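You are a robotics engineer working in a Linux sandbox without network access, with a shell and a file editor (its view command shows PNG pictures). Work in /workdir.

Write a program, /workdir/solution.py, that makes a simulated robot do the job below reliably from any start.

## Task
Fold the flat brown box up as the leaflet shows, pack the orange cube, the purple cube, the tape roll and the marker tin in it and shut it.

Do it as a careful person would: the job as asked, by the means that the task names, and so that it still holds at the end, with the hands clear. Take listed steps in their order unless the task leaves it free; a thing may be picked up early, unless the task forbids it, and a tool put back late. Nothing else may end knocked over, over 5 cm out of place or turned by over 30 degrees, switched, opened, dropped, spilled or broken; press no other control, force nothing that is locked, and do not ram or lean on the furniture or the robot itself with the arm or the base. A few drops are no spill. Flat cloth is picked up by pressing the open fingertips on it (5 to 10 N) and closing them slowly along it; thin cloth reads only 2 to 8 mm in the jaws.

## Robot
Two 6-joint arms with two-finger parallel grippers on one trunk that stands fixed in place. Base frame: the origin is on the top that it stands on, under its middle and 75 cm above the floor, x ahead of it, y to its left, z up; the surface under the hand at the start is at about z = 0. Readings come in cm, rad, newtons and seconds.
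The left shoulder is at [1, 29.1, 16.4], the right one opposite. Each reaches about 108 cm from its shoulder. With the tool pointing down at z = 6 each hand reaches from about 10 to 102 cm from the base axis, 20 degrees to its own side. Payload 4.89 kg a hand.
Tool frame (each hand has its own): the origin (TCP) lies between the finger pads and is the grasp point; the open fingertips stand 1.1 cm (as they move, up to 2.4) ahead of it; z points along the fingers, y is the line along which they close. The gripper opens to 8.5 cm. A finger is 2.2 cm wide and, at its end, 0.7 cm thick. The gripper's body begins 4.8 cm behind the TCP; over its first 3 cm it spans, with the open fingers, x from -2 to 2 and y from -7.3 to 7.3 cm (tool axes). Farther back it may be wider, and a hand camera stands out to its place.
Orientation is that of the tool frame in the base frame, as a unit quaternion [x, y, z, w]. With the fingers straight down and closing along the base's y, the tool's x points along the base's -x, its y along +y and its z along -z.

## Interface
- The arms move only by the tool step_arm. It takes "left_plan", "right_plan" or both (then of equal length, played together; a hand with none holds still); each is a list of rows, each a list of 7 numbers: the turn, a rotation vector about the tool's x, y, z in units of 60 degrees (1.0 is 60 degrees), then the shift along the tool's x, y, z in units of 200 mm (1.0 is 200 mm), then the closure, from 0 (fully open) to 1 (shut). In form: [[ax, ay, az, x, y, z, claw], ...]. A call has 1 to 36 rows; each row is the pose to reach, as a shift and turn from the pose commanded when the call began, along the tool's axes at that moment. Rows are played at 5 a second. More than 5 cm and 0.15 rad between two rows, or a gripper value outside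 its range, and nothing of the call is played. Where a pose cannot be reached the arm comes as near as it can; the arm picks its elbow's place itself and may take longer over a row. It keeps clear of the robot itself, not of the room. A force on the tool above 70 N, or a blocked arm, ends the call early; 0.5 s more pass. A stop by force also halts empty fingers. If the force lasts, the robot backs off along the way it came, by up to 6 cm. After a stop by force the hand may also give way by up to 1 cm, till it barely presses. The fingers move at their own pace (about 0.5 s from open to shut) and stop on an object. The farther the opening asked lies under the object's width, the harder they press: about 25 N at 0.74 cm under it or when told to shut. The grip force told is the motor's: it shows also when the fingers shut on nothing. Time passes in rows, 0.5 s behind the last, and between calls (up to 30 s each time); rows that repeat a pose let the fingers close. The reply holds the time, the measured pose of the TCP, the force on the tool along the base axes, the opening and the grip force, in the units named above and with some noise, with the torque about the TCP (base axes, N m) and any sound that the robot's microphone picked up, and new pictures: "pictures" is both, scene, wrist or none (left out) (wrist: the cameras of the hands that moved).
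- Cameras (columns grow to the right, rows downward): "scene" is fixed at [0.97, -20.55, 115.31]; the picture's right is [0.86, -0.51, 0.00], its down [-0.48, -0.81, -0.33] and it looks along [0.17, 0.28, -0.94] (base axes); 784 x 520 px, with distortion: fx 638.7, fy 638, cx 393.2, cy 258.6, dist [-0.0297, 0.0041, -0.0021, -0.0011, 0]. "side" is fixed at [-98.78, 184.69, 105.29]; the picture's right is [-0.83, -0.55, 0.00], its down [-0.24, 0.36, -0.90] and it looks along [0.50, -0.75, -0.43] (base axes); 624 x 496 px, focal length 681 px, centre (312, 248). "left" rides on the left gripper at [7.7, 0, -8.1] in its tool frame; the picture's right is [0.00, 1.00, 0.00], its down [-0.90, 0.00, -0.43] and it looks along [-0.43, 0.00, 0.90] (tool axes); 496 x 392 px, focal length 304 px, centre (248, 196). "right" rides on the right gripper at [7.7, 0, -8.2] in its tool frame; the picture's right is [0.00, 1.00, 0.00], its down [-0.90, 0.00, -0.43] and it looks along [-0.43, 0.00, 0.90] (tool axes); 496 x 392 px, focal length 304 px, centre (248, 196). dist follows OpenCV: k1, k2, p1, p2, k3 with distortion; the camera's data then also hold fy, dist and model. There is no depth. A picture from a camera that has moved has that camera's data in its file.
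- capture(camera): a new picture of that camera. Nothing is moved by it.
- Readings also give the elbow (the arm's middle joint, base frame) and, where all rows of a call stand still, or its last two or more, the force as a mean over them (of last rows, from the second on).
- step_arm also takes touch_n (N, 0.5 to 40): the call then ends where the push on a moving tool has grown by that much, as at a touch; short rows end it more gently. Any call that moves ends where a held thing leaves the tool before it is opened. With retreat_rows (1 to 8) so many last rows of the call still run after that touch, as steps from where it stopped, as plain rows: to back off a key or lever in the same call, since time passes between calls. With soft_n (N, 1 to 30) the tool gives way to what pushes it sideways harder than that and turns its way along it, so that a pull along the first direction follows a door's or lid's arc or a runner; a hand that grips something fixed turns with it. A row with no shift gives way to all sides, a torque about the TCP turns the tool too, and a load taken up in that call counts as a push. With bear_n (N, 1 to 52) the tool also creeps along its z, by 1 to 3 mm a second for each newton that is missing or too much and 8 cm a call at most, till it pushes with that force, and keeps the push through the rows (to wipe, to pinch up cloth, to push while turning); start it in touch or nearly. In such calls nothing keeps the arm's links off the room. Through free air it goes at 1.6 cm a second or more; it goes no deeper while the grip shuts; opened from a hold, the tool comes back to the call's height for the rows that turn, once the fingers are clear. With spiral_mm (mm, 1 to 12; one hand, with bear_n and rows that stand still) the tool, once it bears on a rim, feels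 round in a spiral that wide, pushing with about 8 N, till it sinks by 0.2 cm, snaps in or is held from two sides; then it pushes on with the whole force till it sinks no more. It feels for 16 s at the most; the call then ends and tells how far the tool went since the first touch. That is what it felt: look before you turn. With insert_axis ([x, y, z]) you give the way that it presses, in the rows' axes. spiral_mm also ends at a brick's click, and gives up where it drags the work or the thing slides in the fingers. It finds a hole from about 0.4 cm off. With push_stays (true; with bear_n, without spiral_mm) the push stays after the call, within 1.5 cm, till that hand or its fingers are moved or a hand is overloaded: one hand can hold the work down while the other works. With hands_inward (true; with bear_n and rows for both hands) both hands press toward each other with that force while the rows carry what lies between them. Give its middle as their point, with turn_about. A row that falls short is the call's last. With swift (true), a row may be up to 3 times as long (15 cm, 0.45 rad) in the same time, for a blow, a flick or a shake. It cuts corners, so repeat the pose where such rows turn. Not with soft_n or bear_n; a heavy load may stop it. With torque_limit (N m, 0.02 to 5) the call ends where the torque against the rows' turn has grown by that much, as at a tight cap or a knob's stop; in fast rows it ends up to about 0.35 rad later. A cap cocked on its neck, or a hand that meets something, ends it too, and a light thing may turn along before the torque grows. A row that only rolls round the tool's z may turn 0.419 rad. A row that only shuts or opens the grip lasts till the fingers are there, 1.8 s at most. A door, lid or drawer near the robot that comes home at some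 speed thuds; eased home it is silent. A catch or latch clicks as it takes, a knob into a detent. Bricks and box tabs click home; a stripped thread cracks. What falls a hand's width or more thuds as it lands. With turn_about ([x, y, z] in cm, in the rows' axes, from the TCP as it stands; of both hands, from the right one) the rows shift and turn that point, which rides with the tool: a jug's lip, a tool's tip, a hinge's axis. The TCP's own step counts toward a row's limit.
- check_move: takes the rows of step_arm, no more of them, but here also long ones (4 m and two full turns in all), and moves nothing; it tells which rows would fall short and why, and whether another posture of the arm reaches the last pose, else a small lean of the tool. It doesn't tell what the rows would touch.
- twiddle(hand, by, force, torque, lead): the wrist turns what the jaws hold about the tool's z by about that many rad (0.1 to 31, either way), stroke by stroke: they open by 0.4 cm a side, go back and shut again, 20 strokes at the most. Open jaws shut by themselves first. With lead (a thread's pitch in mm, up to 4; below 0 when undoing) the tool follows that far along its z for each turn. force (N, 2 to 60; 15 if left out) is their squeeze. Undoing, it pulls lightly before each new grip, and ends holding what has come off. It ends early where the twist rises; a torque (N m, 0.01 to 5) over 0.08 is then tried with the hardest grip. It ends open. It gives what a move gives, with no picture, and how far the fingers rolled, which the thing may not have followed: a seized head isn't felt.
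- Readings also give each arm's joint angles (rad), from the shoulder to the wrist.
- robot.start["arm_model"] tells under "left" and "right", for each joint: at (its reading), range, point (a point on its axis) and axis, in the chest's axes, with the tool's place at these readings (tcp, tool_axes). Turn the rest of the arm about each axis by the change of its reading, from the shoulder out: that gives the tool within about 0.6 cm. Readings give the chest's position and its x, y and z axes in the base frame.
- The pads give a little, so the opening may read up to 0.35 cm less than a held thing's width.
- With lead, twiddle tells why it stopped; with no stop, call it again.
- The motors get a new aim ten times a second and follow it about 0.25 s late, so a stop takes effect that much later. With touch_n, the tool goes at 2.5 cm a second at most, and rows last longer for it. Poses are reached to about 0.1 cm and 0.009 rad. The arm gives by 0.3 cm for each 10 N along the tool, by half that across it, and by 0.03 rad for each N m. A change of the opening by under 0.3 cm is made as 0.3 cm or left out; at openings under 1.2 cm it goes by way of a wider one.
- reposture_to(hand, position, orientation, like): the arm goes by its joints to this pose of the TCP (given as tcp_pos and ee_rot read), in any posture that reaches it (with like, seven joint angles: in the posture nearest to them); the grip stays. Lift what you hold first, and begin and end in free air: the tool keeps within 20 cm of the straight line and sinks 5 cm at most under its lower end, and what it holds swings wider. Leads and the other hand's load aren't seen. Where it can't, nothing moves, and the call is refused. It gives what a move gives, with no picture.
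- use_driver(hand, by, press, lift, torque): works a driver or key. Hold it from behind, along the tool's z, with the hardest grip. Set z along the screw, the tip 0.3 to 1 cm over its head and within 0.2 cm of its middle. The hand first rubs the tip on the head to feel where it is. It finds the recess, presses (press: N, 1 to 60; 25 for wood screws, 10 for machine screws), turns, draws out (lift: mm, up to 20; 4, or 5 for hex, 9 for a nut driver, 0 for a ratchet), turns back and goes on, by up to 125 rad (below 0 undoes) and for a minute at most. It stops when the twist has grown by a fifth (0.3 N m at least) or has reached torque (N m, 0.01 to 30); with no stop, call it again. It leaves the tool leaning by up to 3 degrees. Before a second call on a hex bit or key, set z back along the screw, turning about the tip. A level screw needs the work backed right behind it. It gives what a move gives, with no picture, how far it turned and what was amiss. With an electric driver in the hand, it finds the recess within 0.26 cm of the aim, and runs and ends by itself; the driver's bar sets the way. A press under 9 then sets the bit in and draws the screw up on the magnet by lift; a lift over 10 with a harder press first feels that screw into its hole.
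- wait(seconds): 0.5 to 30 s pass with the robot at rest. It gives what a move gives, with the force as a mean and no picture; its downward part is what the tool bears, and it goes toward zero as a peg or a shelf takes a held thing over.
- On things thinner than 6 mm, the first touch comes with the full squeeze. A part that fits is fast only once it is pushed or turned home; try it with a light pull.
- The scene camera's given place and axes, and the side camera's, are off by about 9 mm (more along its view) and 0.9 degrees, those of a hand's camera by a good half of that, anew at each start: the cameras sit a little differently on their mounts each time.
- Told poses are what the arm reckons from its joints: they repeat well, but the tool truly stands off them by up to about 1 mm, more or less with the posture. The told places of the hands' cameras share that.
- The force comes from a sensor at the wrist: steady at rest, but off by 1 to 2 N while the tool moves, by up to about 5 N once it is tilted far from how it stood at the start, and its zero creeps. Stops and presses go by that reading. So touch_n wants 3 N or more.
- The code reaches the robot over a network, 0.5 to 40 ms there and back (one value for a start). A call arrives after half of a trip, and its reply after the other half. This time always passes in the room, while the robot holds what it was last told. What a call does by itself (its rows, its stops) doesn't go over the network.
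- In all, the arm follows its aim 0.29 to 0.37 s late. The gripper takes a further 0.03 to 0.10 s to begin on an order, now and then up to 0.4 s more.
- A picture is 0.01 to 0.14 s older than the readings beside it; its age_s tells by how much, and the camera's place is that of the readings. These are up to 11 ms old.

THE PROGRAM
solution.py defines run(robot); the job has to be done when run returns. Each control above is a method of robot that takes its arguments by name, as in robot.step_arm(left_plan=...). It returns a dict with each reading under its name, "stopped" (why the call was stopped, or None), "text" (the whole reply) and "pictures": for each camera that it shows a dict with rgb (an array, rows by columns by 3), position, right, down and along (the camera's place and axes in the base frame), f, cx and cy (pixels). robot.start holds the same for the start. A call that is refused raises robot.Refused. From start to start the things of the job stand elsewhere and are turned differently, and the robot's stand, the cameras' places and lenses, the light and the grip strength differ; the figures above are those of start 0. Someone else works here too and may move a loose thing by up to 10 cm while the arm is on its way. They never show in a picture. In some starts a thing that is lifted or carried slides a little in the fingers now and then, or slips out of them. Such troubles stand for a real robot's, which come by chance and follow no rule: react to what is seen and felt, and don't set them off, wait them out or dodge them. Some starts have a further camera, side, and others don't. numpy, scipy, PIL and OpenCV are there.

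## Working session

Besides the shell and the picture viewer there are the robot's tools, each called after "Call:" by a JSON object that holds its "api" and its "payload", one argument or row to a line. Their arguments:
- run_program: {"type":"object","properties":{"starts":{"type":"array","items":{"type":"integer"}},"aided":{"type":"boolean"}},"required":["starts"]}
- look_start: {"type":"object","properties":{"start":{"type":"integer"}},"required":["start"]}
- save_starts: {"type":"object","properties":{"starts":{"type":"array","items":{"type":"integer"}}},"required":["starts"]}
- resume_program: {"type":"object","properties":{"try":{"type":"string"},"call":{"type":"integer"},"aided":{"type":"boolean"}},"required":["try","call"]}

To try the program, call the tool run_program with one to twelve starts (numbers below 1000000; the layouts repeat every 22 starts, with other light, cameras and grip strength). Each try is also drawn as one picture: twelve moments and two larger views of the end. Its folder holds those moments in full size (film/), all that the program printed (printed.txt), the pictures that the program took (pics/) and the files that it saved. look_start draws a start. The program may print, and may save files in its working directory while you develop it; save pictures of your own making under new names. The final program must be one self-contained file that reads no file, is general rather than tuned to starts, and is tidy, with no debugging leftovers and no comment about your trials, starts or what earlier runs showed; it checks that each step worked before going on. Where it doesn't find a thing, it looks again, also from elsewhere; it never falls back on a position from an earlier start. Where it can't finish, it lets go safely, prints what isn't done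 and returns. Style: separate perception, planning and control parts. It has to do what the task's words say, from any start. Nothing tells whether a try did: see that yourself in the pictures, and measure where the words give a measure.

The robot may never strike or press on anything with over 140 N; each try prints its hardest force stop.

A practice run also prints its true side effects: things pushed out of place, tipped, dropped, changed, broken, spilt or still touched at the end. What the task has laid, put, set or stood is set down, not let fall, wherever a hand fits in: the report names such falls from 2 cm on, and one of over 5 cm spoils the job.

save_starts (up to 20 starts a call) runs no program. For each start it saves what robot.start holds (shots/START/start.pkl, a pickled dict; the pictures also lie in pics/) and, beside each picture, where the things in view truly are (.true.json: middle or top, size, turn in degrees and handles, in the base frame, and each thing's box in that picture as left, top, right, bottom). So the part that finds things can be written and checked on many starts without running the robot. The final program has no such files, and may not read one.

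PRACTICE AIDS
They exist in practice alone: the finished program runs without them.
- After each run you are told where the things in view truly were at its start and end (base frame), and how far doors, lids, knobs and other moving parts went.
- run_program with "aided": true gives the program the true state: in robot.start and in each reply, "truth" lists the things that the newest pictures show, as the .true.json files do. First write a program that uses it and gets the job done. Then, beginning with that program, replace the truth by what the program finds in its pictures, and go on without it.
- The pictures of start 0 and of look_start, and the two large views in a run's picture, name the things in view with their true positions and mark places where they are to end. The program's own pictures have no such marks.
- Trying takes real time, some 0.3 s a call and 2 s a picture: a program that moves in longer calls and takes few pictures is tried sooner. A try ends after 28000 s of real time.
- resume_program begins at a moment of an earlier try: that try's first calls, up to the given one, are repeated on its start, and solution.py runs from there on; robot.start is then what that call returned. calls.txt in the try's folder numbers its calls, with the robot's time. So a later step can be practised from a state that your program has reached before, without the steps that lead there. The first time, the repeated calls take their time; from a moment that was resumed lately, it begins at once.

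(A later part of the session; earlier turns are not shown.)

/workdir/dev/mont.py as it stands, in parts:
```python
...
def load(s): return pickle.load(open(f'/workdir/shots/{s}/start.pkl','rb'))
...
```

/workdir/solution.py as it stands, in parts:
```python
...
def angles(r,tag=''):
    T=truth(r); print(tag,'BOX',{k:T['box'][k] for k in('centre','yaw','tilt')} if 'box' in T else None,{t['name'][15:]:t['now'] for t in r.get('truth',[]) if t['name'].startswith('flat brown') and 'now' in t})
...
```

Call:
{"api": "resume_program", "payload": {
  "try": "011_start2",
  "call": 71,
  "aided": true
}}

```text
start 2: the program ran to its end; ended at 192 s after 28 calls; force stops 0; side effects: none; picture: runs/012_start2/film.png
truly, at the start (base frame, cm): flat brown box middle [14.1, 17.9, 0.2], turned -15.0 degrees; orange cube middle [26.4, -25.9, 2.1], turned -161.0 degrees; flat brown box inside top [14.2, 18.1, 0.3], turned -15.0 degrees; purple cube middle [17.2, -27.8, 2.1], turned -173.0 degrees; tape roll middle [24.3, -15.6, 1.4], turned -168.0 degrees; marker tin middle [15.1, -17.5, 1.9], turned -168.0 degrees; flat box leaflet middle [51.9, 18.4, 13.3], turned -81.0 degrees; test lamp switch middle [46.7, -41.1, 3.0], turned to 7.0 degrees (shut -7.0, open 7.0); violet test lamp middle [48.6, -38.6, 4.2], turned 142.0 degrees; tracker power switch middle [49.5, -55.0, 5.1], turned to -7.0 degrees (shut -7.0, open 7.0); mailer box lid middle [79.0, 5.3, 7.5], turned to -0.0 degrees (shut 0.0, open 125.0); log key middle [49.5, -60.0, 4.8], slid to -0.0 (shut 0.0, open 0.5); calibration key middle [49.5, -65.0, 4.8], slid to -0.0 (shut 0.0, open 0.5); large mailer box middle [82.2, 5.2, 4.1], turned -91.0 degrees; blue marker box middle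 [71.5, -47.0, 3.4], turned -102.0 degrees; record key middle [49.5, -70.0, 4.8], slid to -0.0 (shut 0.0, open 0.5)
truly, at the end (base frame, cm): flat brown box middle [20.4, 15.6, 0.2], turned -9.0 degrees; orange cube middle [26.4, -25.9, 2.1], turned -161.0 degrees; flat brown box inside top [20.4, 15.7, 0.3], turned -9.0 degrees; purple cube middle [17.2, -27.8, 2.1], turned -173.0 degrees; tape roll middle [24.3, -15.6, 1.4], turned -168.0 degrees; marker tin middle [15.1, -17.5, 1.9], turned -168.0 degrees; flat brown box right side middle [29.9, 14.1, 2.7], turned to 84.5 degrees (shut 90.0, open 0.0); flat brown box right back ear middle [32.5, 26.1, 2.6], turned to -15.7 degrees (shut 90.0, open 0.0); flat brown box right front ear middle [28.8, 1.7, 2.6], turned to -15.7 degrees (shut 90.0, open 0.0); flat brown box left side middle [8.6, 17.4, 0.2], turned to 0.2 degrees (shut 90.0, open 0.0); flat brown box back wall middle [22.3, 27.8, 0.2], turned to 0.0 degrees (shut 90.0, open 0.0); flat brown box front wall middle [18.5, 3.3, 0.2], turned to 0.1 degrees (shut 90.0, open 0.0); flat brown box left front ear middle [6.7, 5.0, 0.2], turned to 0.0 degrees (shut 90.0, open 0.0); flat brown box wall top middle [18.0, 0.5, 0.2], turned to -0.0 degrees (shut 90.0, open 0.0); flat brown box left back ear middle [10.5, 29.6, 0.2], turned to 0.1 degrees (shut 90.0, open 0.0); flat brown box inner wall middle [17.6, -2.3, 0.2], turned to -0.0 degrees (shut 90.0, open 0.0)
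truly, parts that move: test lamp switch turns from -7 (shut) to 7 (open) degrees: 7 at the start, 7 to 7 on the way, 7 at the end; tracker power switch turns from -7 (shut) to 7 (open) degrees: -7 at the start, -7 to -7 on the way, -7 at the end; mailer box lid turns from 0 (shut) to 125 (open) degrees: -0 at the start, -0 to -0 on the way, -0 at the end; log key slides from 0 (shut) to 5 (open) mm: -0 at the start, -0 to -0 on the way, -0 at the end; calibration key slides from 0 (shut) to 5 (open) mm: -0 at the start, -0 to -0 on the way, -0 at the end; record key slides from 0 (shut) to 5 (open) mm: -0 at the start, -0 to -0 on the way, -0 at the end; flat brown box right front ear turns from 90 (shut) to 0 (open) degrees: 0 at the start, -35.4 to 0 on the way, -15.7 at the end; flat brown box front wall turns from 90 (shut) to 0 (open) degrees: 0 at the start, 0 to 0.1 on the way, 0.1 at the end
 {'BOX': ([20.3, 15.6, 0.2], -9.0, 0), 'right side': 74.5, 'right back ear': -1.0, 'right front ear': -1.0}
145 [6.96 1.   2.85] [ 7.3 -0.8  2.6] {'BOX': ([20.3, 15.6, 0.2], -9.0, 0), 'right side': 138.1, 'right back ear': -7.0, 'right front ear': -7.0}
   free {'BOX': ([20.3, 15.6, 0.2], -9.0, 0), 'right side': 77.7, 'right back ear': -0.8, 'right front ear': -0.8}
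155 [6.8  0.99 2.4 ] [12.7 -0.9  5.9] {'BOX': ([20.3, 15.6, 0.1], -9.0, 0), 'right side': 143.9, 'right back ear': -20.1, 'right front ear': -20.1}
   free {'BOX': ([20.3, 15.6, 0.2], -9.0, 0), 'right side': 81.2, 'right back ear': -5.9, 'right front ear': -5.9}
165 [6.67 1.   2.03] [14.7  3.5 11.1] {'BOX': ([20.3, 15.6, 0.1], -9.0, 0), 'right side': 149.1, 'right back ear': -35.4, 'right front ear': -35.4}
   free {'BOX': ([20.3, 15.6, 0.2], -9.0, 0), 'right side': 84.5, 'right back ear': -15.7, 'right front ear': -15.7}
OFF right [13.29 15.39 13.1 ] [13.3 15.5 14.7] None []
OFF left [29.12 13.81 15.14] [27.2 13.5  3.5] None ['left hand out of reach, approached as far as the arm can: row 11 (row 11: joint 6 at its end (1 is at the shoulder); short by 0.9 cm and 0.157 rad)']
OFF left [29.14 13.98 14.64] [27.6 13.6  4.7] None ['left hand out of reach, approached as far as the arm can: row 3 (row 3: joint 6 at its end (1 is at the shoulder); short by 0.4 cm and 0.017 rad)']
OFF left [28.02 14.47  8.73] [29.1 14.  14.6] None []
OFF right [ 4.6  17.08  8.71] [ 4.5 17.1  3.4] None ['right hand out of reach, approached as far as the arm can: row 5 (row 5: the arm would meet the other arm; short by 2.2 cm and 0.0 rad)']
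OFF right [ 4.6  17.07  8.5 ] [ 4.5 17.1  1.8] None ['right hand out of reach, approached as far as the arm can: row 2 (row 2: the arm would meet the other arm; short by 0.3 cm and 0.0 rad)']
edge [-14.2   -1.     6.13] [ 0.3 -0.5  0.5]
100 [-8.39 -1.01 10.53] [0.7 0.  0. ] {'BOX': ([20.4, 15.6, 0.2], -9.0, 0), 'right side': 84.5, 'right back ear': -15.7, 'right front ear': -15.7}
135 [-6.44 -1.01  2.87] [ 0.  -0.2  0.5] {'BOX': ([20.4, 15.6, 0.2], -9.0, 0), 'right side': 84.5, 'right back ear': -15.7, 'right front ear': -15.7}
free {'BOX': ([20.4, 15.6, 0.2], -9.0, 0), 'right side': 84.5, 'right back ear': -15.7, 'right front ear': -15.7}
```

```bash
mkdir -p /workdir/src; cd /workdir/src; cat > 10_geometry.py <<'E'
# ======================================================================================
# Geometry
# ======================================================================================
X, Y, Z = np.eye(3)
HANDS = ("left", "right")


class Failed(Exception):
    """A step of the job did not work."""


def other(hand):
    return HANDS[hand == "left"]


def unit(v):
    v = np.asarray(v, float)
    return v / np.linalg.norm(v, axis=-1, keepdims=True)


def wrap(deg, period=360.0):
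    return (deg + period / 2) % period - period / 2


def heading(deg):
    return np.array([np.cos(np.radians(deg)), np.sin(np.radians(deg)), 0.0])


def turn(axis, deg):
    """Rotation matrix about a unit axis."""
    k = np.array([[0, -axis[2], axis[1]], [axis[2], 0, -axis[0]], [-axis[1], axis[0], 0]], float)
    a = np.radians(deg)
    return np.eye(3) + np.sin(a) * k + (1 - np.cos(a)) * k @ k


def pose(p=(0, 0, 0), R=np.eye(3)):
    T = np.eye(4)
    T[:3, :3], T[:3, 3] = R, p
    return T


def planar(x, y, yaw):
    return pose((x, y, 0), turn(Z, yaw))


def yaw_of(T):
    return np.degrees(np.arctan2(T[1, 0], T[0, 0]))


def hinge(point, axis, deg):
    R = turn(axis, deg)
    return pose(point - R @ point, R)


def apply(T, points):
    return np.asarray(points, float) @ T[:3, :3].T + T[:3, 3]


def shifted(T, by):
    T = np.array(T)
    T[..., :3, 3] += by
    return T


def blend(A, B, share):
    """The pose that lies this share of the way from A to B."""
    spin = Rotation.from_matrix(A[:3, :3].T @ B[:3, :3]).as_rotvec()
    return pose(A[:3, 3] + share * (B - A)[:3, 3], A[:3, :3] @ Rotation.from_rotvec(share * spin).as_matrix())


def gap(A, B):
    """Distance (cm) and angle (rad) between two poses."""
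    cos = (np.trace(A[:3, :3].T @ B[:3, :3]) - 1) / 2
    return np.linalg.norm((A - B)[:3, 3]), np.arccos(np.clip(cos, -1, 1))


def upright(facing, lean=0.0, toward=0.0):
    """Fingers down, the hand camera on the side `facing`, the wrist leaning to the side `toward`."""
    return turn(heading(toward + 90), lean) @ turn(Z, facing) @ np.diag([1.0, -1.0, -1.0])


# ======================================================================================
# Models: the arms
# ======================================================================================
MIRROR = {"left": -1.0, "right": 1.0}
SHOULDER = {"left": np.array([6.0, 42.0, 16.4]), "right": np.array([6.0, -42.0, 16.4])}
UPPER_ARM, FOREARM, WRIST_LINK, TOOL_LENGTH = 42.5, 39.2, 10.0, 24.2
SHOULDER_OUT, ELBOW_IN, WRIST_OUT = 13.8, 13.1, 12.7
JOINT_LOW = np.array([-2.9, -1.6, 0.3, -1.1, 0.35, -3.0])
JOINT_HIGH = np.array([2.9, 1.9, 2.82, 4.7, 2.8, 3.0])
FULL_OPENING = 8.5


def opening(claw):
    return FULL_OPENING * (1 - claw)


def claw_for(width):
    return float(np.clip(1 - width / FULL_OPENING, 0, 1))


def tip_ahead(claw):
    """How far the fingertips stand ahead of the TCP."""
    return np.interp(claw, [0, 0.25, 0.5, 0.75, 1], [1.1, 1.7, 2.12, 2.33, 2.36])


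def at_tip(point, R, claw=1.0, finger=0):
    """The TCP pose that puts the end of one finger (+1, -1), or the middle of both (0), at a point."""
    offset = [0, finger * (opening(claw) / 2 + 0.35), tip_ahead(claw)]
    return pose(np.asarray(point, float) - R @ offset, R)


def joints_for(hand, poses):
    """Joint angles for TCP poses (elbow up, wrist not flipped); NaN where there are none."""
    s, side_step = MIRROR[hand], SHOULDER_OUT - ELBOW_IN + WRIST_OUT
    x, t = poses[..., :3, 0], poses[..., :3, 2]
    r = poses[..., :3, 3] - TOOL_LENGTH * t - SHOULDER[hand]
    dot = lambda a, b: (a * b).sum(-1)
    with np.errstate(invalid="ignore"):
        phi = np.arctan2(r[..., 1], r[..., 0]) - s * np.arcsin(side_step / np.hypot(r[..., 0], r[..., 1]))
        phi = (phi + np.pi) % (2 * np.pi) - np.pi
        u = np.stack([np.cos(phi), np.sin(phi), 0 * phi], -1)
        psi = np.arctan2(-dot(t, u), -t[..., 2])
        d = u * np.cos(psi)[..., None] - Z * np.sin(psi)[..., None]
        out, up = dot(r, u) - WRIST_LINK * np.cos(psi), r[..., 2] + WRIST_LINK * np.sin(psi)
        elbow = np.arccos((out ** 2 + up ** 2 - UPPER_ARM ** 2 - FOREARM ** 2) / (2 * UPPER_ARM * FOREARM))
        lift = np.arctan2(out, up) - np.arctan2(FOREARM * np.sin(elbow), UPPER_ARM + FOREARM * np.cos(elbow))
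        bend = np.arccos(s * (t[..., 1] * u[..., 0] - t[..., 0] * u[..., 1]))
        roll = s * np.arctan2(dot(np.cross(-d, x), t), dot(-d, x))
    return np.stack([s * phi, lift, elbow, lift + elbow - psi, bend, roll], -1)


def arm_frame(hand, q):
    """The vectors that the arm's links run along: shoulder point, up, the joints' common axis, upper
    arm, forearm, wrist link, and the tool's x, y and z."""
    s = MIRROR[hand]
    sin, cos = (lambda a: np.sin(a)[..., None]), (lambda a: np.cos(a)[..., None])
    phi, fore, psi = s * q[..., 0], q[..., 1] + q[..., 2], q[..., 1] + q[..., 2] - q[..., 3]
    u, a = X * cos(phi) + Y * sin(phi), s * (Y * cos(phi) - X * sin(phi))
    d = u * cos(psi) - Z * sin(psi)
    t = a * cos(q[..., 4]) - (u * sin(psi) + Z * cos(psi)) * sin(q[..., 4])
    x = -d * cos(q[..., 5]) - s * np.cross(t, d) * sin(q[..., 5])
    return np.stack([SHOULDER[hand] + 0 * u, Z + 0 * u, a, u * sin(q[..., 1]) + Z * cos(q[..., 1]),
                     u * sin(fore) + Z * cos(fore), d, x, np.cross(t, x), t], -2)


TCP_MIX = np.array([1, 0, SHOULDER_OUT - ELBOW_IN + WRIST_OUT, UPPER_ARM, FOREARM, WRIST_LINK, 0, 0, TOOL_LENGTH])


def tcp_for(hand, q):
    frame = arm_frame(hand, q)
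    T = np.zeros(q.shape[:-1] + (4, 4))
    T[..., :3, :3], T[..., :3, 3], T[..., 3, 3] = np.swapaxes(frame[..., 6:, :], -1, -2), TCP_MIX @ frame, 1
    return T


@lru_cache(None)
def ball_model(claw):
    """The arm as balls: their middles as mixes of arm_frame's vectors, their radii and their parts."""
    inner, wrist = SHOULDER_OUT - ELBOW_IN, TCP_MIX[2]
    balls = [("base", 7.0, 1, z, 0, 0, 0, 0, 0, 0, 0) for z in (-11, -5, 1)]
    balls += [("shoulder", 6.0, 1, 0, a, 0, 0, 0, 0, 0, 0) for a in (7, 11.5, 15.8)]
    balls += [("upper", 5.0, 1, 0, SHOULDER_OUT, h, 0, 0, 0, 0, 0) for h in np.linspace(6, 38, 8)]
    balls += [("elbow", 5.7, 1, 0, a, UPPER_ARM, 0, 0, 0, 0, 0) for a in (2.5, 8.5, 14.5)]
    balls += [("fore", 4.0, 1, 0, inner, UPPER_ARM, h, 0, 0, 0, 0) for h in np.linspace(5, 35, 8)]
    balls += [("wrist", 4.1, 1, 0, inner + a, UPPER_ARM, FOREARM, 0, 0, 0, 0) for a in (-2, 2, 6, 10)]
    balls += [("wrist", 4.1, 1, 0, wrist, UPPER_ARM, FOREARM, d, 0, 0, 0) for d in (-1, 3, 7, 11)]
    balls += [("wrist", 4.1, 1, 0, wrist, UPPER_ARM, FOREARM, WRIST_LINK, 0, 0, t) for t in (-2, 4)]
    half, tip, knuckle = opening(claw) / 2, tip_ahead(claw), 6.0 - claw
    hand = [("hand", 3.9, 0, 0, z) for z in (-16.5, -13.3, -10.3)]
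    hand += [("hand", 1.9, 8.2, 0, -9.2), ("hand", 1.0, 5.5, 0, -10.5), ("hand", 1.9, -3.7, 0, -9.2),
             ("hand", 2.0, 0, 0, -6.6)]
    for s in (1, -1):
        hand += [("hand", 1.8, 0, s * knuckle, -6.6), ("hand", 2.0, 0, s * 2.8, -6.6),
                 ("hand", 1.6, 0, s * (half + 1.8 + knuckle) / 2, (tip - 11.8) / 2),
                 ("link", 1.6, 0, s * (half + 1.6), tip - 5.2),
                 ("pad", 1.1, 0, s * (half + 0.5), tip - 2.9), ("pad", 1.0, 0, s * (half + 0.4), tip - 1.0)]
    balls += [(part, r, *TCP_MIX[:6], x, y, TOOL_LENGTH + z) for part, r, x, y, z in hand]
    return np.array([b[2:] for b in balls], float), np.array([b[1] for b in balls]), np.array([b[0] for b in balls])


RADII, PARTS = ball_model(0.0)[1:]
HEAVY = np.isin(PARTS, ("base", "shoulder", "upper"))
GRIPPER = np.isin(PARTS, ("hand", "link", "pad"))
GUARD = RADII + 2.0 * HEAVY + 0.5 * (PARTS == "upper")  # the robot keeps this far from its own heavy links


def balls_of(hand, q, claw):
    return ball_model(round(float(claw), 2))[0] @ arm_frame(hand, q)


def ball_gaps(A, ra, B, rb):
    """The least gap between two sets of balls; leading axes broadcast."""
    square = (A * A).sum(-1)[..., :, None] + (B * B).sum(-1)[..., None, :] - 2 * A @ np.swapaxes(B, -1, -2)
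    return (np.sqrt(np.maximum(square, 0)) - ra[:, None] - rb).min((-1, -2))


POST = np.array([(-0.5, 0, 1, 5.0)] + [(x, 0, 9, 3.0) for x in (-9, -6, -3, 0, 2.5)]
                + [(-0.265 * (z - 10), 0, z, 2.6) for z in range(12, 100, 3)])  # the robot's camera post


# ======================================================================================
# Models: the box, in its own frame (x to its right, y toward the lid, z up from the table)
# ======================================================================================
CARD = 0.3


def mirrored(half):
    return list(half) + [(-x, y) for x, y in reversed(half)]


def box_panels():
    """Each panel's parent, a point on its crease, the crease's axis and its outline when flat."""
    panels = {
        "floor": (None, (0, 0), X, mirrored([(9.4, -9.9), (9.4, 9.9)])),
        "front": ("floor", (0, -9.9), -X, mirrored([(9.4, -14.9), (9.4, -9.9)])),
        "rim": ("front", (0, -14.9), -X, mirrored([(9.05, -15.55), (9.05, -14.9)])),
        "inner": ("rim", (0, -15.55), -X, mirrored([(8.8, -20.35), (9.05, -15.55)])),
        "back": ("floor", (0, 9.9), X, mirrored([(9.25, 9.9), (9.25, 15.0)])),
        "lid": ("back", (0, 15.0), X, mirrored([(9.0, 15.0), (9.0, 33.5)])),
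        "flap": ("lid", (0, 33.5), X, mirrored([(8.4, 33.5), (7.35, 37.6)])),
    }
    for s, name in ((1, "right"), (-1, "left")):
        flip = lambda points, sy=1: [(s * x, sy * y) for x, y in points]
        ear = [(9.65, 9.55), (14.25, 9.55), (14.25, 13.6), (13.3, 15.4), (9.65, 15.4)]
        wing = [(9.0, 15.3), (10.4, 15.9), (12.1, 17.7), (13.2, 20.0), (13.2, 31.2), (9.0, 32.8)]
        panels[name + " side"] = ("floor", (9.4 * s, 0), -s * Y, flip([(9.4, -9.7), (14.4, -9.7), (14.4, 9.7), (9.4, 9.7)]))
        panels[name + " front ear"] = (name + " side", (0, -9.55), -X, flip(ear, -1))
        panels[name + " back ear"] = (name + " side", (0, 9.55), X, flip(ear))
        panels[name + " wing"] = ("lid", (9.0 * s, 0), -s * Y, flip(wing))
    return {name: Panel(parent, np.array([*point, CARD / 2]), axis, np.array(outline))
            for name, (parent, point, axis, outline) in panels.items()}


Panel = namedtuple("Panel", "parent point axis outline")
PANELS = box_panels()


def panel_frame(name, angles):
    """The transform from the flat blank to where this panel is with the creases at these angles."""
    panel = PANELS[name]
    if panel.parent is None:
        return np.eye(4)
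    return panel_frame(panel.parent, angles) @ hinge(panel.point, panel.axis, angles.get(name, 0.0))


def box_blocks(box, angles):
    """The panels as blocks: (pose of the middle, half sizes)."""
    blocks = []
    for name, panel in PANELS.items():
        low, high = panel.outline.min(0), panel.outline.max(0)
        middle = pose([*(low + high) / 2, CARD / 2])
        blocks.append((box @ panel_frame(name, angles) @ middle, np.array([*(high - low) / 2, CARD / 2])))
    return blocks


def block_distance(points, block):
    T, half = block
    over = np.abs((points - T[:3, 3]) @ T[:3, :3]) - half
    return np.sqrt((np.maximum(over, 0) ** 2).sum(-1)) + np.minimum(over.max(-1), 0)


# The leaflet's stand, in its own frame: x from the middle of its foot away from the reader.
LEAFLET_WIDTH, LEAFLET_DEPTH, LEAFLET_HEIGHT = 42.0, 19.3, 26.5
TRAY_SIZE, TRAY_FLOOR, TRAY_RIM = np.array([21.0, 24.0]), 0.4, 1.3


def leaflet_distance(points, leaflet):
    local = (points - leaflet[:3, 3]) @ leaflet[:3, :3]
    face = unit([-LEAFLET_HEIGHT, 0, LEAFLET_DEPTH])
    section = np.maximum.reduce([local @ face, -local[..., 0], local[..., 0] - LEAFLET_DEPTH,
                                 local[..., 2] - LEAFLET_HEIGHT])
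    beside = np.abs(local[..., 1]) - LEAFLET_WIDTH / 2
    return np.hypot(np.maximum(section, 0), np.maximum(beside, 0)) + np.minimum(np.maximum(section, beside), 0)


E
cat > 00_head.py <<'E'
"""Fold the flat box as its leaflet shows, pack the four goods in it and shut it.

Parts: geometry, models, perception, planning, control, and the job's steps.
Lengths are in cm, forces in N, joint angles in rad and all other angles in degrees.
"""
from collections import namedtuple
from dataclasses import dataclass, field, replace
from functools import lru_cache
from itertools import product

import cv2
import numpy as np
from scipy import ndimage, optimize
from scipy.spatial.transform import Rotation


E
cat > 30_motion.py <<'E'
# ======================================================================================
# Planning: free space
# ======================================================================================
@dataclass
class Scene:
    """What is known of the things on the table."""
    box: np.ndarray = None
    angles: dict = field(default_factory=dict)
    leaflet: np.ndarray = None
    tray: np.ndarray = None

    def furniture_distance(self, points):
        """Distance to the leaflet and to the tray with its goods."""
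        distance = np.full(points.shape[:-1], 99.0)
        if self.leaflet is not None:
            distance = leaflet_distance(points, self.leaflet)
        if self.tray is not None:
            for half in ([*TRAY_SIZE / 2, TRAY_RIM], [*TRAY_SIZE / 2 - 2.0, 4.0]):
                distance = np.minimum(distance, block_distance(points, (self.tray, np.array(half))))
        return distance

    def box_distance(self, points, skip=()):
        distance = np.full(points.shape[:-1], 99.0)
        if self.box is not None:
            for name, block in zip(PANELS, box_blocks(self.box, self.angles)):
                if name not in skip:
                    distance = np.minimum(distance, block_distance(points, block))
        return distance


def own_clearance(hand, q, balls):
    """How far an arm is from its joints' ends (1 cm for 0.03 rad), from itself and from the post."""
    far = GRIPPER | (PARTS == "wrist")
    fore = PARTS == "fore"
    room = np.minimum.reduce([
        1 + np.minimum(q - JOINT_LOW, JOINT_HIGH - q).min(-1) / 0.03,
        ball_gaps(balls[..., far, :], RADII[far], balls[..., HEAVY, :], GUARD[HEAVY]),
        ball_gaps(balls[..., GRIPPER, :], RADII[GRIPPER], balls[..., fore, :], RADII[fore] + 0.5),
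        ball_gaps(balls[..., 6:, :], RADII[6:], POST[:, :3], POST[:, 3] + 0.5)])
    return np.nan_to_num(room, nan=-99.0)


def clearance(scene, hand, q, claw, neighbour=None, touching=None):
    """The least room around an arm at joint angles q. `neighbour` holds the other arm's balls.
    With `touching` (the panels being worked on) the fingers may meet the table and the box."""
    balls = balls_of(hand, q, claw)
    moving, radii, parts = balls[..., 3:, :], RADII[3:], PARTS[3:]
    solid = np.minimum(scene.box_distance(moving, touching or ()), moving[..., 2]) - radii
    if touching is not None:
        solid = solid[..., ~np.isin(parts, ("pad", "link"))]
    room = np.minimum.reduce([own_clearance(hand, q, balls), solid.min(-1),
                              (scene.furniture_distance(moving) - radii).min(-1)])
    if neighbour is not None:
        room = np.minimum(room, ball_gaps(balls, GUARD, neighbour, GUARD))
    return np.nan_to_num(room, nan=-99.0)


def joint_line(a, b, step=0.04):
    return np.linspace(a, b, int(np.abs(b - a).max() / step) + 2)


def find_route(room_at, start, goal, tries=400):
    """Joint-space corners of a free way from start to goal (two trees that grow toward each other).
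    The way keeps 2.5 cm of room, less only near ends that have less. Returns None if there is none."""
    rng = np.random.default_rng(0)
    ends = np.array([start, goal])
    end_room = np.minimum(room_at(ends) - 0.25, 2.5)

    def free_part(a, b):
        line = joint_line(a, b)
        from_ends = np.linalg.norm(line[:, None] - ends, axis=-1)
        needed = np.minimum((end_room + 2.5 * from_ends).min(1), 2.5)
        blocked = np.flatnonzero(room_at(line) < needed)
        return (line, True) if len(blocked) == 0 else (line[:blocked[0]], False)

    if free_part(start, goal)[1]:
        return [start, goal]
    trees = [[[start]], [[goal]]]
    for k in range(tries):
        target = blend_joints(start, goal, rng.uniform()) + rng.normal(0, 0.25 + 0.5 * k / tries, 6) * [1, 1, 1, 1, 0.6, 2]
        joined = []
        for tree in trees:
            branch = min(tree, key=lambda way: np.linalg.norm(way[-1] - target))
            line, whole = free_part(branch[-1], target)
            if len(line) > 2:
                tree.append(branch + [line[-1] if whole else line[-2]])
                target = tree[-1][-1]
            joined.append(tree[-1] if len(line) > 2 and (whole or not joined) else None)
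        if all(way is not None for way in joined):
            way = joined[0] + joined[1][-2::-1]
            way = way if way[0] is start else way[::-1]
            for _ in range(30):
                dense = np.concatenate([joint_line(a, b, 0.15)[:-1] for a, b in zip(way, way[1:])] + [[goal]])
                i, j = np.sort(rng.integers(len(dense), size=2))
                if j > i + 1 and free_part(dense[i], dense[j])[1]:
                    way = [*dense[:i + 1], *dense[j:]]
            return way
        trees.reverse()
    return None


def blend_joints(a, b, share):
    return a + share * (b - a)


E
cat > 50_control.py <<'E'
# ======================================================================================
# Control
# ======================================================================================
class Arms:
    """Moves the hands by poses in the base frame and keeps track of what they were told."""
    MAX_ROWS = 36

    def __init__(self, robot):
        self.robot, self.reply = robot, robot.start
        self.aim = {hand: self.pose(hand) for hand in HANDS}
        self.claw = {hand: round(claw_for(self.width(hand)), 1) for hand in HANDS}
        self.pressing = {hand: 0.0 for hand in HANDS}

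    def pose(self, hand):
        return pose(self.reply[hand + "_tcp_pos"], Rotation.from_quat(self.reply[hand + "_ee_rot"]).as_matrix())

    def joints(self, hand):
        return np.delete(self.reply[hand + "_joint angles"], 2)

    def force(self, hand):
        return np.array(self.reply[hand + "_contact_force"])

    def width(self, hand):
        return self.reply[hand + "_grip_width"]

    def tip(self, hand):
        return apply(self.pose(hand), [0, 0, tip_ahead(self.claw[hand])])

    def balls(self, hand):
        return balls_of(hand, self.joints(hand), self.claw[hand])

    def heard(self, word):
        return word in self.reply["text"]

    def play(self, hand, rows, **options):
        """Plays rows of (pose, claw). Returns whether a touch that was asked for ended them."""
        for first in range(0, len(rows), self.MAX_ROWS):
            part, back = rows[first:first + self.MAX_ROWS], np.linalg.inv(self.aim[hand])
            plan = [[*Rotation.from_matrix((back @ T)[:3, :3]).as_rotvec() / (np.pi / 3), *(back @ T)[:3, 3] / 20, claw]
                    for T, claw in part]
            self.reply = self.robot.step_arm(**{hand + "_plan": np.array(plan).tolist()}, **options)
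            self.aim[hand], self.claw[hand] = part[-1]
            self.pressing[hand] = options.get("bear_n", 0.0)
            stopped = self.reply["stopped"]
            if stopped or "out of reach" in self.reply["text"]:
                self.aim[hand] = self.pose(hand)
                if stopped and "as much as was asked" in stopped:
                    return True
                raise Failed(f"the {hand} hand's move ended early ({stopped or 'out of reach'})")
        return False

    def follow(self, hand, poses, claw=None, step=4.0, settle=0, **options):
        """Goes through poses in straight lines, at most `step` cm a row, and stands for `settle` rows."""
        claws = np.broadcast_to(self.claw[hand] if claw is None else claw, len(poses))
        rows, last, last_claw = [], self.aim[hand], self.claw[hand]
        for T, new_claw in zip(poses, claws):
            distance, angle = gap(last, T)
            count = int(max(distance / step, angle / min(0.13, 0.06 * step + 0.02))) + 1
            rows += [(blend(last, T, k / count), float(last_claw + (new_claw - last_claw) * k / count))
                     for k in range(1, count + 1)]
            last, last_claw = rows[-1]
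        return self.play(hand, rows + rows[-1:] * settle, **options)

    def shift(self, hand, by, **options):
        return self.follow(hand, [shifted(self.aim[hand], by)], **options)

    def feel(self, hand, by, force=4.0, step=0.25):
        """Moves slowly until the hand touches something; returns whether it did."""
        return self.shift(hand, by, step=step, touch_n=force)

    def grip(self, hand, claw):
        self.play(hand, [(self.aim[hand], claw)] * 3)

    def press(self, hand, force):
        """Bears on what is under the fingertips and keeps doing so while the other hand works."""
        self.play(hand, [(self.aim[hand], self.claw[hand])] * 10, bear_n=force, push_stays=True)
        self.aim[hand] = self.pose(hand)

    def withdraw(self, hand, by):
        """Moves off from a contact, then takes the measured pose as the aim."""
        sunk = 0.035 * self.pressing[hand] * self.aim[hand][:3, 2]
        self.aim[hand] = shifted(self.aim[hand], sunk)
        self.shift(hand, np.asarray(by) - sunk, step=2.0)
        self.aim[hand] = self.pose(hand)

    def travel(self, scene, hand, goal, claw):
        """Takes a hand through free space to a pose, or to joint angles. Returns False if no way is free."""
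        start, neighbour = self.joints(hand), self.balls(other(hand))
        end = goal if goal.ndim == 1 else joints_for(hand, goal)
        claws = {self.claw[hand], claw}
        room_at = lambda q: np.min([clearance(scene, hand, q, c, neighbour) for c in claws], axis=0)
        way = find_route(room_at, start, end) if room_at(end) > 0 else None
        if way is None:
            return False
        dense = tcp_for(hand, np.concatenate([joint_line(a, b, 0.008) for a, b in zip(way, way[1:])]))
        self.aim[hand] = last = self.pose(hand)
        rows = []
        for k, T in enumerate(dense):
            distance, angle = gap(last, T)
            if distance > 3.0 or angle > 0.11 or k == len(dense) - 1:
                rows.append((T, claw))
                last = T
        self.play(hand, rows + rows[-1:])
        self.aim[hand] = self.pose(hand)
        return True


E
cat > ../dev/x_lib.py <<'E'
np.set_printoptions(precision=2,suppress=True,linewidth=200)
NAMES={'front wall':'front','wall top':'rim','inner wall':'inner','back wall':'back','lid flap':'flap','right lid wing':'right wing','left lid wing':'left wing'}
def absorb(sc,r,seen=None):
    for t in r.get('truth',[]):
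        n=t['name']
        if n=='flat brown box':
            sc.box=planar(*t['centre'][:2],t['yaw'])
            if seen is not None: seen['BOX']=(*t['centre'],t['yaw'],t['tilt'])
        elif n.startswith('flat brown') and 'now' in t:
            n=NAMES.get(n[15:],n[15:]); sc.angles[n]=t['now']
            if seen is not None and abs(t['now'])>.5: seen[n.replace('right','R').replace('left','L')]=t['now']
        elif n=='flat box leaflet': sc.leaflet=planar(*t['centre'][:2],t['yaw']+90)@pose([-LEAFLET_DEPTH/2,0,0])
        elif n=='goods tray': sc.tray=planar(*t['centre'][:2],t['yaw'])
class Lab:
    def __init__(s,robot,angles={},leaflet=None,box=None):
        s.r=robot; s.a=Arms(robot); s.sc=Scene(); s.sc.angles.update(angles)
        if leaflet: s.sc.leaflet=planar(*leaflet[:2],leaflet[2]+90)@pose([-LEAFLET_DEPTH/2,0,0])
        if box: s.sc.box=planar(*box)
        absorb(s.sc,robot.start)
    def cap(s,cams,tag='',h=None):
        seen={}
        for c in cams.split(): absorb(s.sc,s.r.capture(camera=c),seen)
        print(tag,*((s.where(h),s.F(h)) if h else ()),' '.join(f'{k}={v}' for k,v in sorted(seen.items())))
    def where(s,h): return apply(np.linalg.inv(s.sc.box),s.a.tip(h))
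    def F(s,h): return s.sc.box[:3,:3].T@s.a.force(h)
    def T(s,p,R,cl=1,f=0): return s.sc.box@at_tip(p,R,cl,f)
    def go(s,h,p,R,cl=1,f=0):
        if not s.a.travel(s.sc,h,s.T(p,R,cl,f),cl): raise Failed(f'no way {h} {p} {joints_for(h,s.T(p,R,cl,f))} {clearance(s.sc,h,joints_for(h,s.T(p,R,cl,f)),cl,s.a.balls(other(h)))}')
    def run(s,h,pts,R,cl=1,f=0,**kw):
        cls=np.broadcast_to(cl,len(pts)); kw.setdefault('settle',3); kw.setdefault('step',.8)
        r=s.a.follow(h,[s.T(p,R,c,f) for p,c in zip(pts,cls)],cls,**kw)
        if 'sound' in s.a.reply['text'] or 'click' in s.a.reply['text']: print('SOUND',[l for l in s.a.reply['text'].split('\n') if 'sound' in l or 'click' in l])
        return r
    def hold(s,h,xy,R,N=40,cl=1):
        s.go(h,[*xy,8],R,cl); s.run(h,[[*xy,1]],R,cl,settle=0,step=2); s.a.feel(h,-1.5*Z); s.a.press(h,N)
    def up(s,h,dz=8): s.a.withdraw(h,dz*Z)
    def park(s,h):
        assert s.a.travel(s.sc,h,np.array([-1.0,-.3,1.8,1.5,1.57,0]),s.a.claw[h])
    def edge(s,h,p,out,R,N=5):
        """touch the table outside an edge, then the edge; returns the tip's place"""
        p=np.array(p,float); s.go(h,p+1.4*out+8*Z,R); s.run(h,[p+1.4*out+.7*Z],R,step=2,settle=0)
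        assert s.a.feel(h,-1.3*Z); assert s.a.feel(h,s.sc.box[:3,:3]@out*-1.6,N,.15); return s.where(h)
    def side(s,h,sg,y,R,peak=138,cam=None):
        e=s.edge(h,[14.4*sg,y,0],X*sg,R); M=np.array([sg,1,1]); x0=e[0]*sg; z0=e[2]; print('edge',e)
        arc=[[x0-5+4.5*np.cos(t),y,z0-.05+4.5*np.sin(t)]*M for t in np.radians(np.linspace(0,100,21))]
        s.run(h,[arc[0],arc[0]]+arc,R)
        s.run(h,[[x0-5+3.9*np.cos(t),y,.15+3.9*np.sin(t)]*M for t in np.radians(np.linspace(100,peak,8))],R); s.cap(cam,peak,h)
        s.run(h,[[11,y,3.5]*M,[13,y,3.5]*M,[13,y,9]*M],R,step=1.5); s.cap(cam,'free')
E
cat > ../dev/mk.sh <<'E'
#!/bin/bash
cd /workdir; cat src/00_head.py src/10_geometry.py src/30_motion.py src/50_control.py dev/x_lib.py dev/$1.py > solution.py; python3 -m py_compile solution.py
E
chmod +x ../dev/mk.sh; cat > ../dev/x1.py <<'E'
def run(robot):
    L=Lab(robot); a=L.a
    L.park('right')
    R=upright(180)
    L.go('left',[2,5,8],R); L.run('left',[[2,5,1]],R,settle=0,step=2); a.feel('left',-1.5*Z); a.shift('left',-.35*Z,settle=3)
    L.cap('left','pressed','left')
    for k in range(2):
        a.shift('left',[4,3,0],step=1,settle=2); L.cap('left','drag1','left')
    for k in range(2):
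        a.shift('left',[2.5,6,0],step=2,settle=2); L.cap('left','drag2','left')
    a.shift('left',.2*Z,settle=3)
    for k in range(2):
        a.shift('left',[1,3,0],step=1,settle=2); L.cap('left','light','left')
    L.up('left'); L.cap('left')
    L.hold('left',(-6.5,2),upright(180,12,160))
    L.side('right',1,1,upright(-90),cam='left')
    L.up('left'); L.park('right')
    L.hold('left',(6.5,3),upright(0,12,30)@turn(Z,-20))
    L.side('right',-1,3,upright(-90),cam='left')
E
../dev/mk.sh x1; cd ..; python3 - <<'E'
exec(open('solution.py').read())
import pickle,time
d=pickle.load(open('shots/11/start.pkl','rb'))
class R: start=d
a=Arms(R); sc=Scene(planar(9.6,-22.1,10),{},planar(49.2,-23,0)@pose([-9.65,0,0]))
for h in HANDS: print(joints_for(h,a.pose(h))-a.joints(h), gap(tcp_for(h,a.joints(h)),a.pose(h)), clearance(sc,h,a.joints(h),0,a.balls(other(h))))
t=time.time(); q=joints_for('left',sc.box@at_tip([2,5,8],upright(180))); nb=balls_of('right',np.array([-1.0,-.3,1.8,1.5,1.57,0]),0)
f=lambda q:clearance(sc,'left',q,1,nb); print(q,f(q)); print(find_route(f,a.joints('left'),q),time.time()-t)
E
```

```text
[ 0.  0. -0. -0. -0.  0.] (np.float64(0.0683752358163423), np.float64(0.0010205306320400836)) 9.42059498078639
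[-0.  0.  0.  0. -0.  0.] (np.float64(0.047417249666028706), np.float64(0.0023979349970480283)) 9.378175008155027
[1.26 0.36 1.8  2.16 1.57 1.44] 0.5593637415238799
[array([0.65, 0.31, 1.38, 1.69, 1.57, 0.65]), array([0.76, 0.31, 1.5 , 1.81, 1.58, 0.61]), array([0.96, 0.3 , 1.74, 2.04, 1.61, 0.52]), array([1.01, 0.31, 1.76, 2.07, 1.61, 0.64]), array([1.07, 0.32, 1.78, 2.1 , 1.6 , 0.77]), array([1.12, 0.32, 1.8 , 2.13, 1.6 , 0.9 ]), array([1.18, 0.33, 1.83, 2.16, 1.59, 1.02]), array([1.2 , 0.34, 1.82, 2.16, 1.59, 1.16]), array([1.23, 0.35, 1.81, 2.16, 1.58, 1.3 ]), array([1.26, 0.36, 1.8 , 2.16, 1.57, 1.44])] 0.1420583724975586
```

```bash
cd /workdir; ls; ls src dev runs; wc -l src/* dev/x*; cat dev/mk.sh
```

```text
__pycache__
dev
pics
runs
shots
solution.py
src
start0
view
dev:
kin.py
layouts.py
lib0.py
m.py
mk.sh
mont.py
ortho.py
t1.py
t2.py
t3.py
t4.py
t5.py
t6.py
t7.py
x1.py
x_lib.py

runs:
002_start1
003_start0
004_start12
005_start2
006_start2
007_start2
008_start2
009_start2
010_start2
011_start2
012_start2

src:
00_head.py
10_geometry.py
30_motion.py
50_control.py
   16 src/00_head.py
  276 src/10_geometry.py
  105 src/30_motion.py
  107 src/50_control.py
   19 dev/x1.py
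   48 dev/x_lib.py
  571 total
#!/bin/bash
cd /workdir; cat src/00_head.py src/10_geometry.py src/30_motion.py src/50_control.py dev/x_lib.py dev/$1.py > solution.py; python3 -m py_compile solution.py
```

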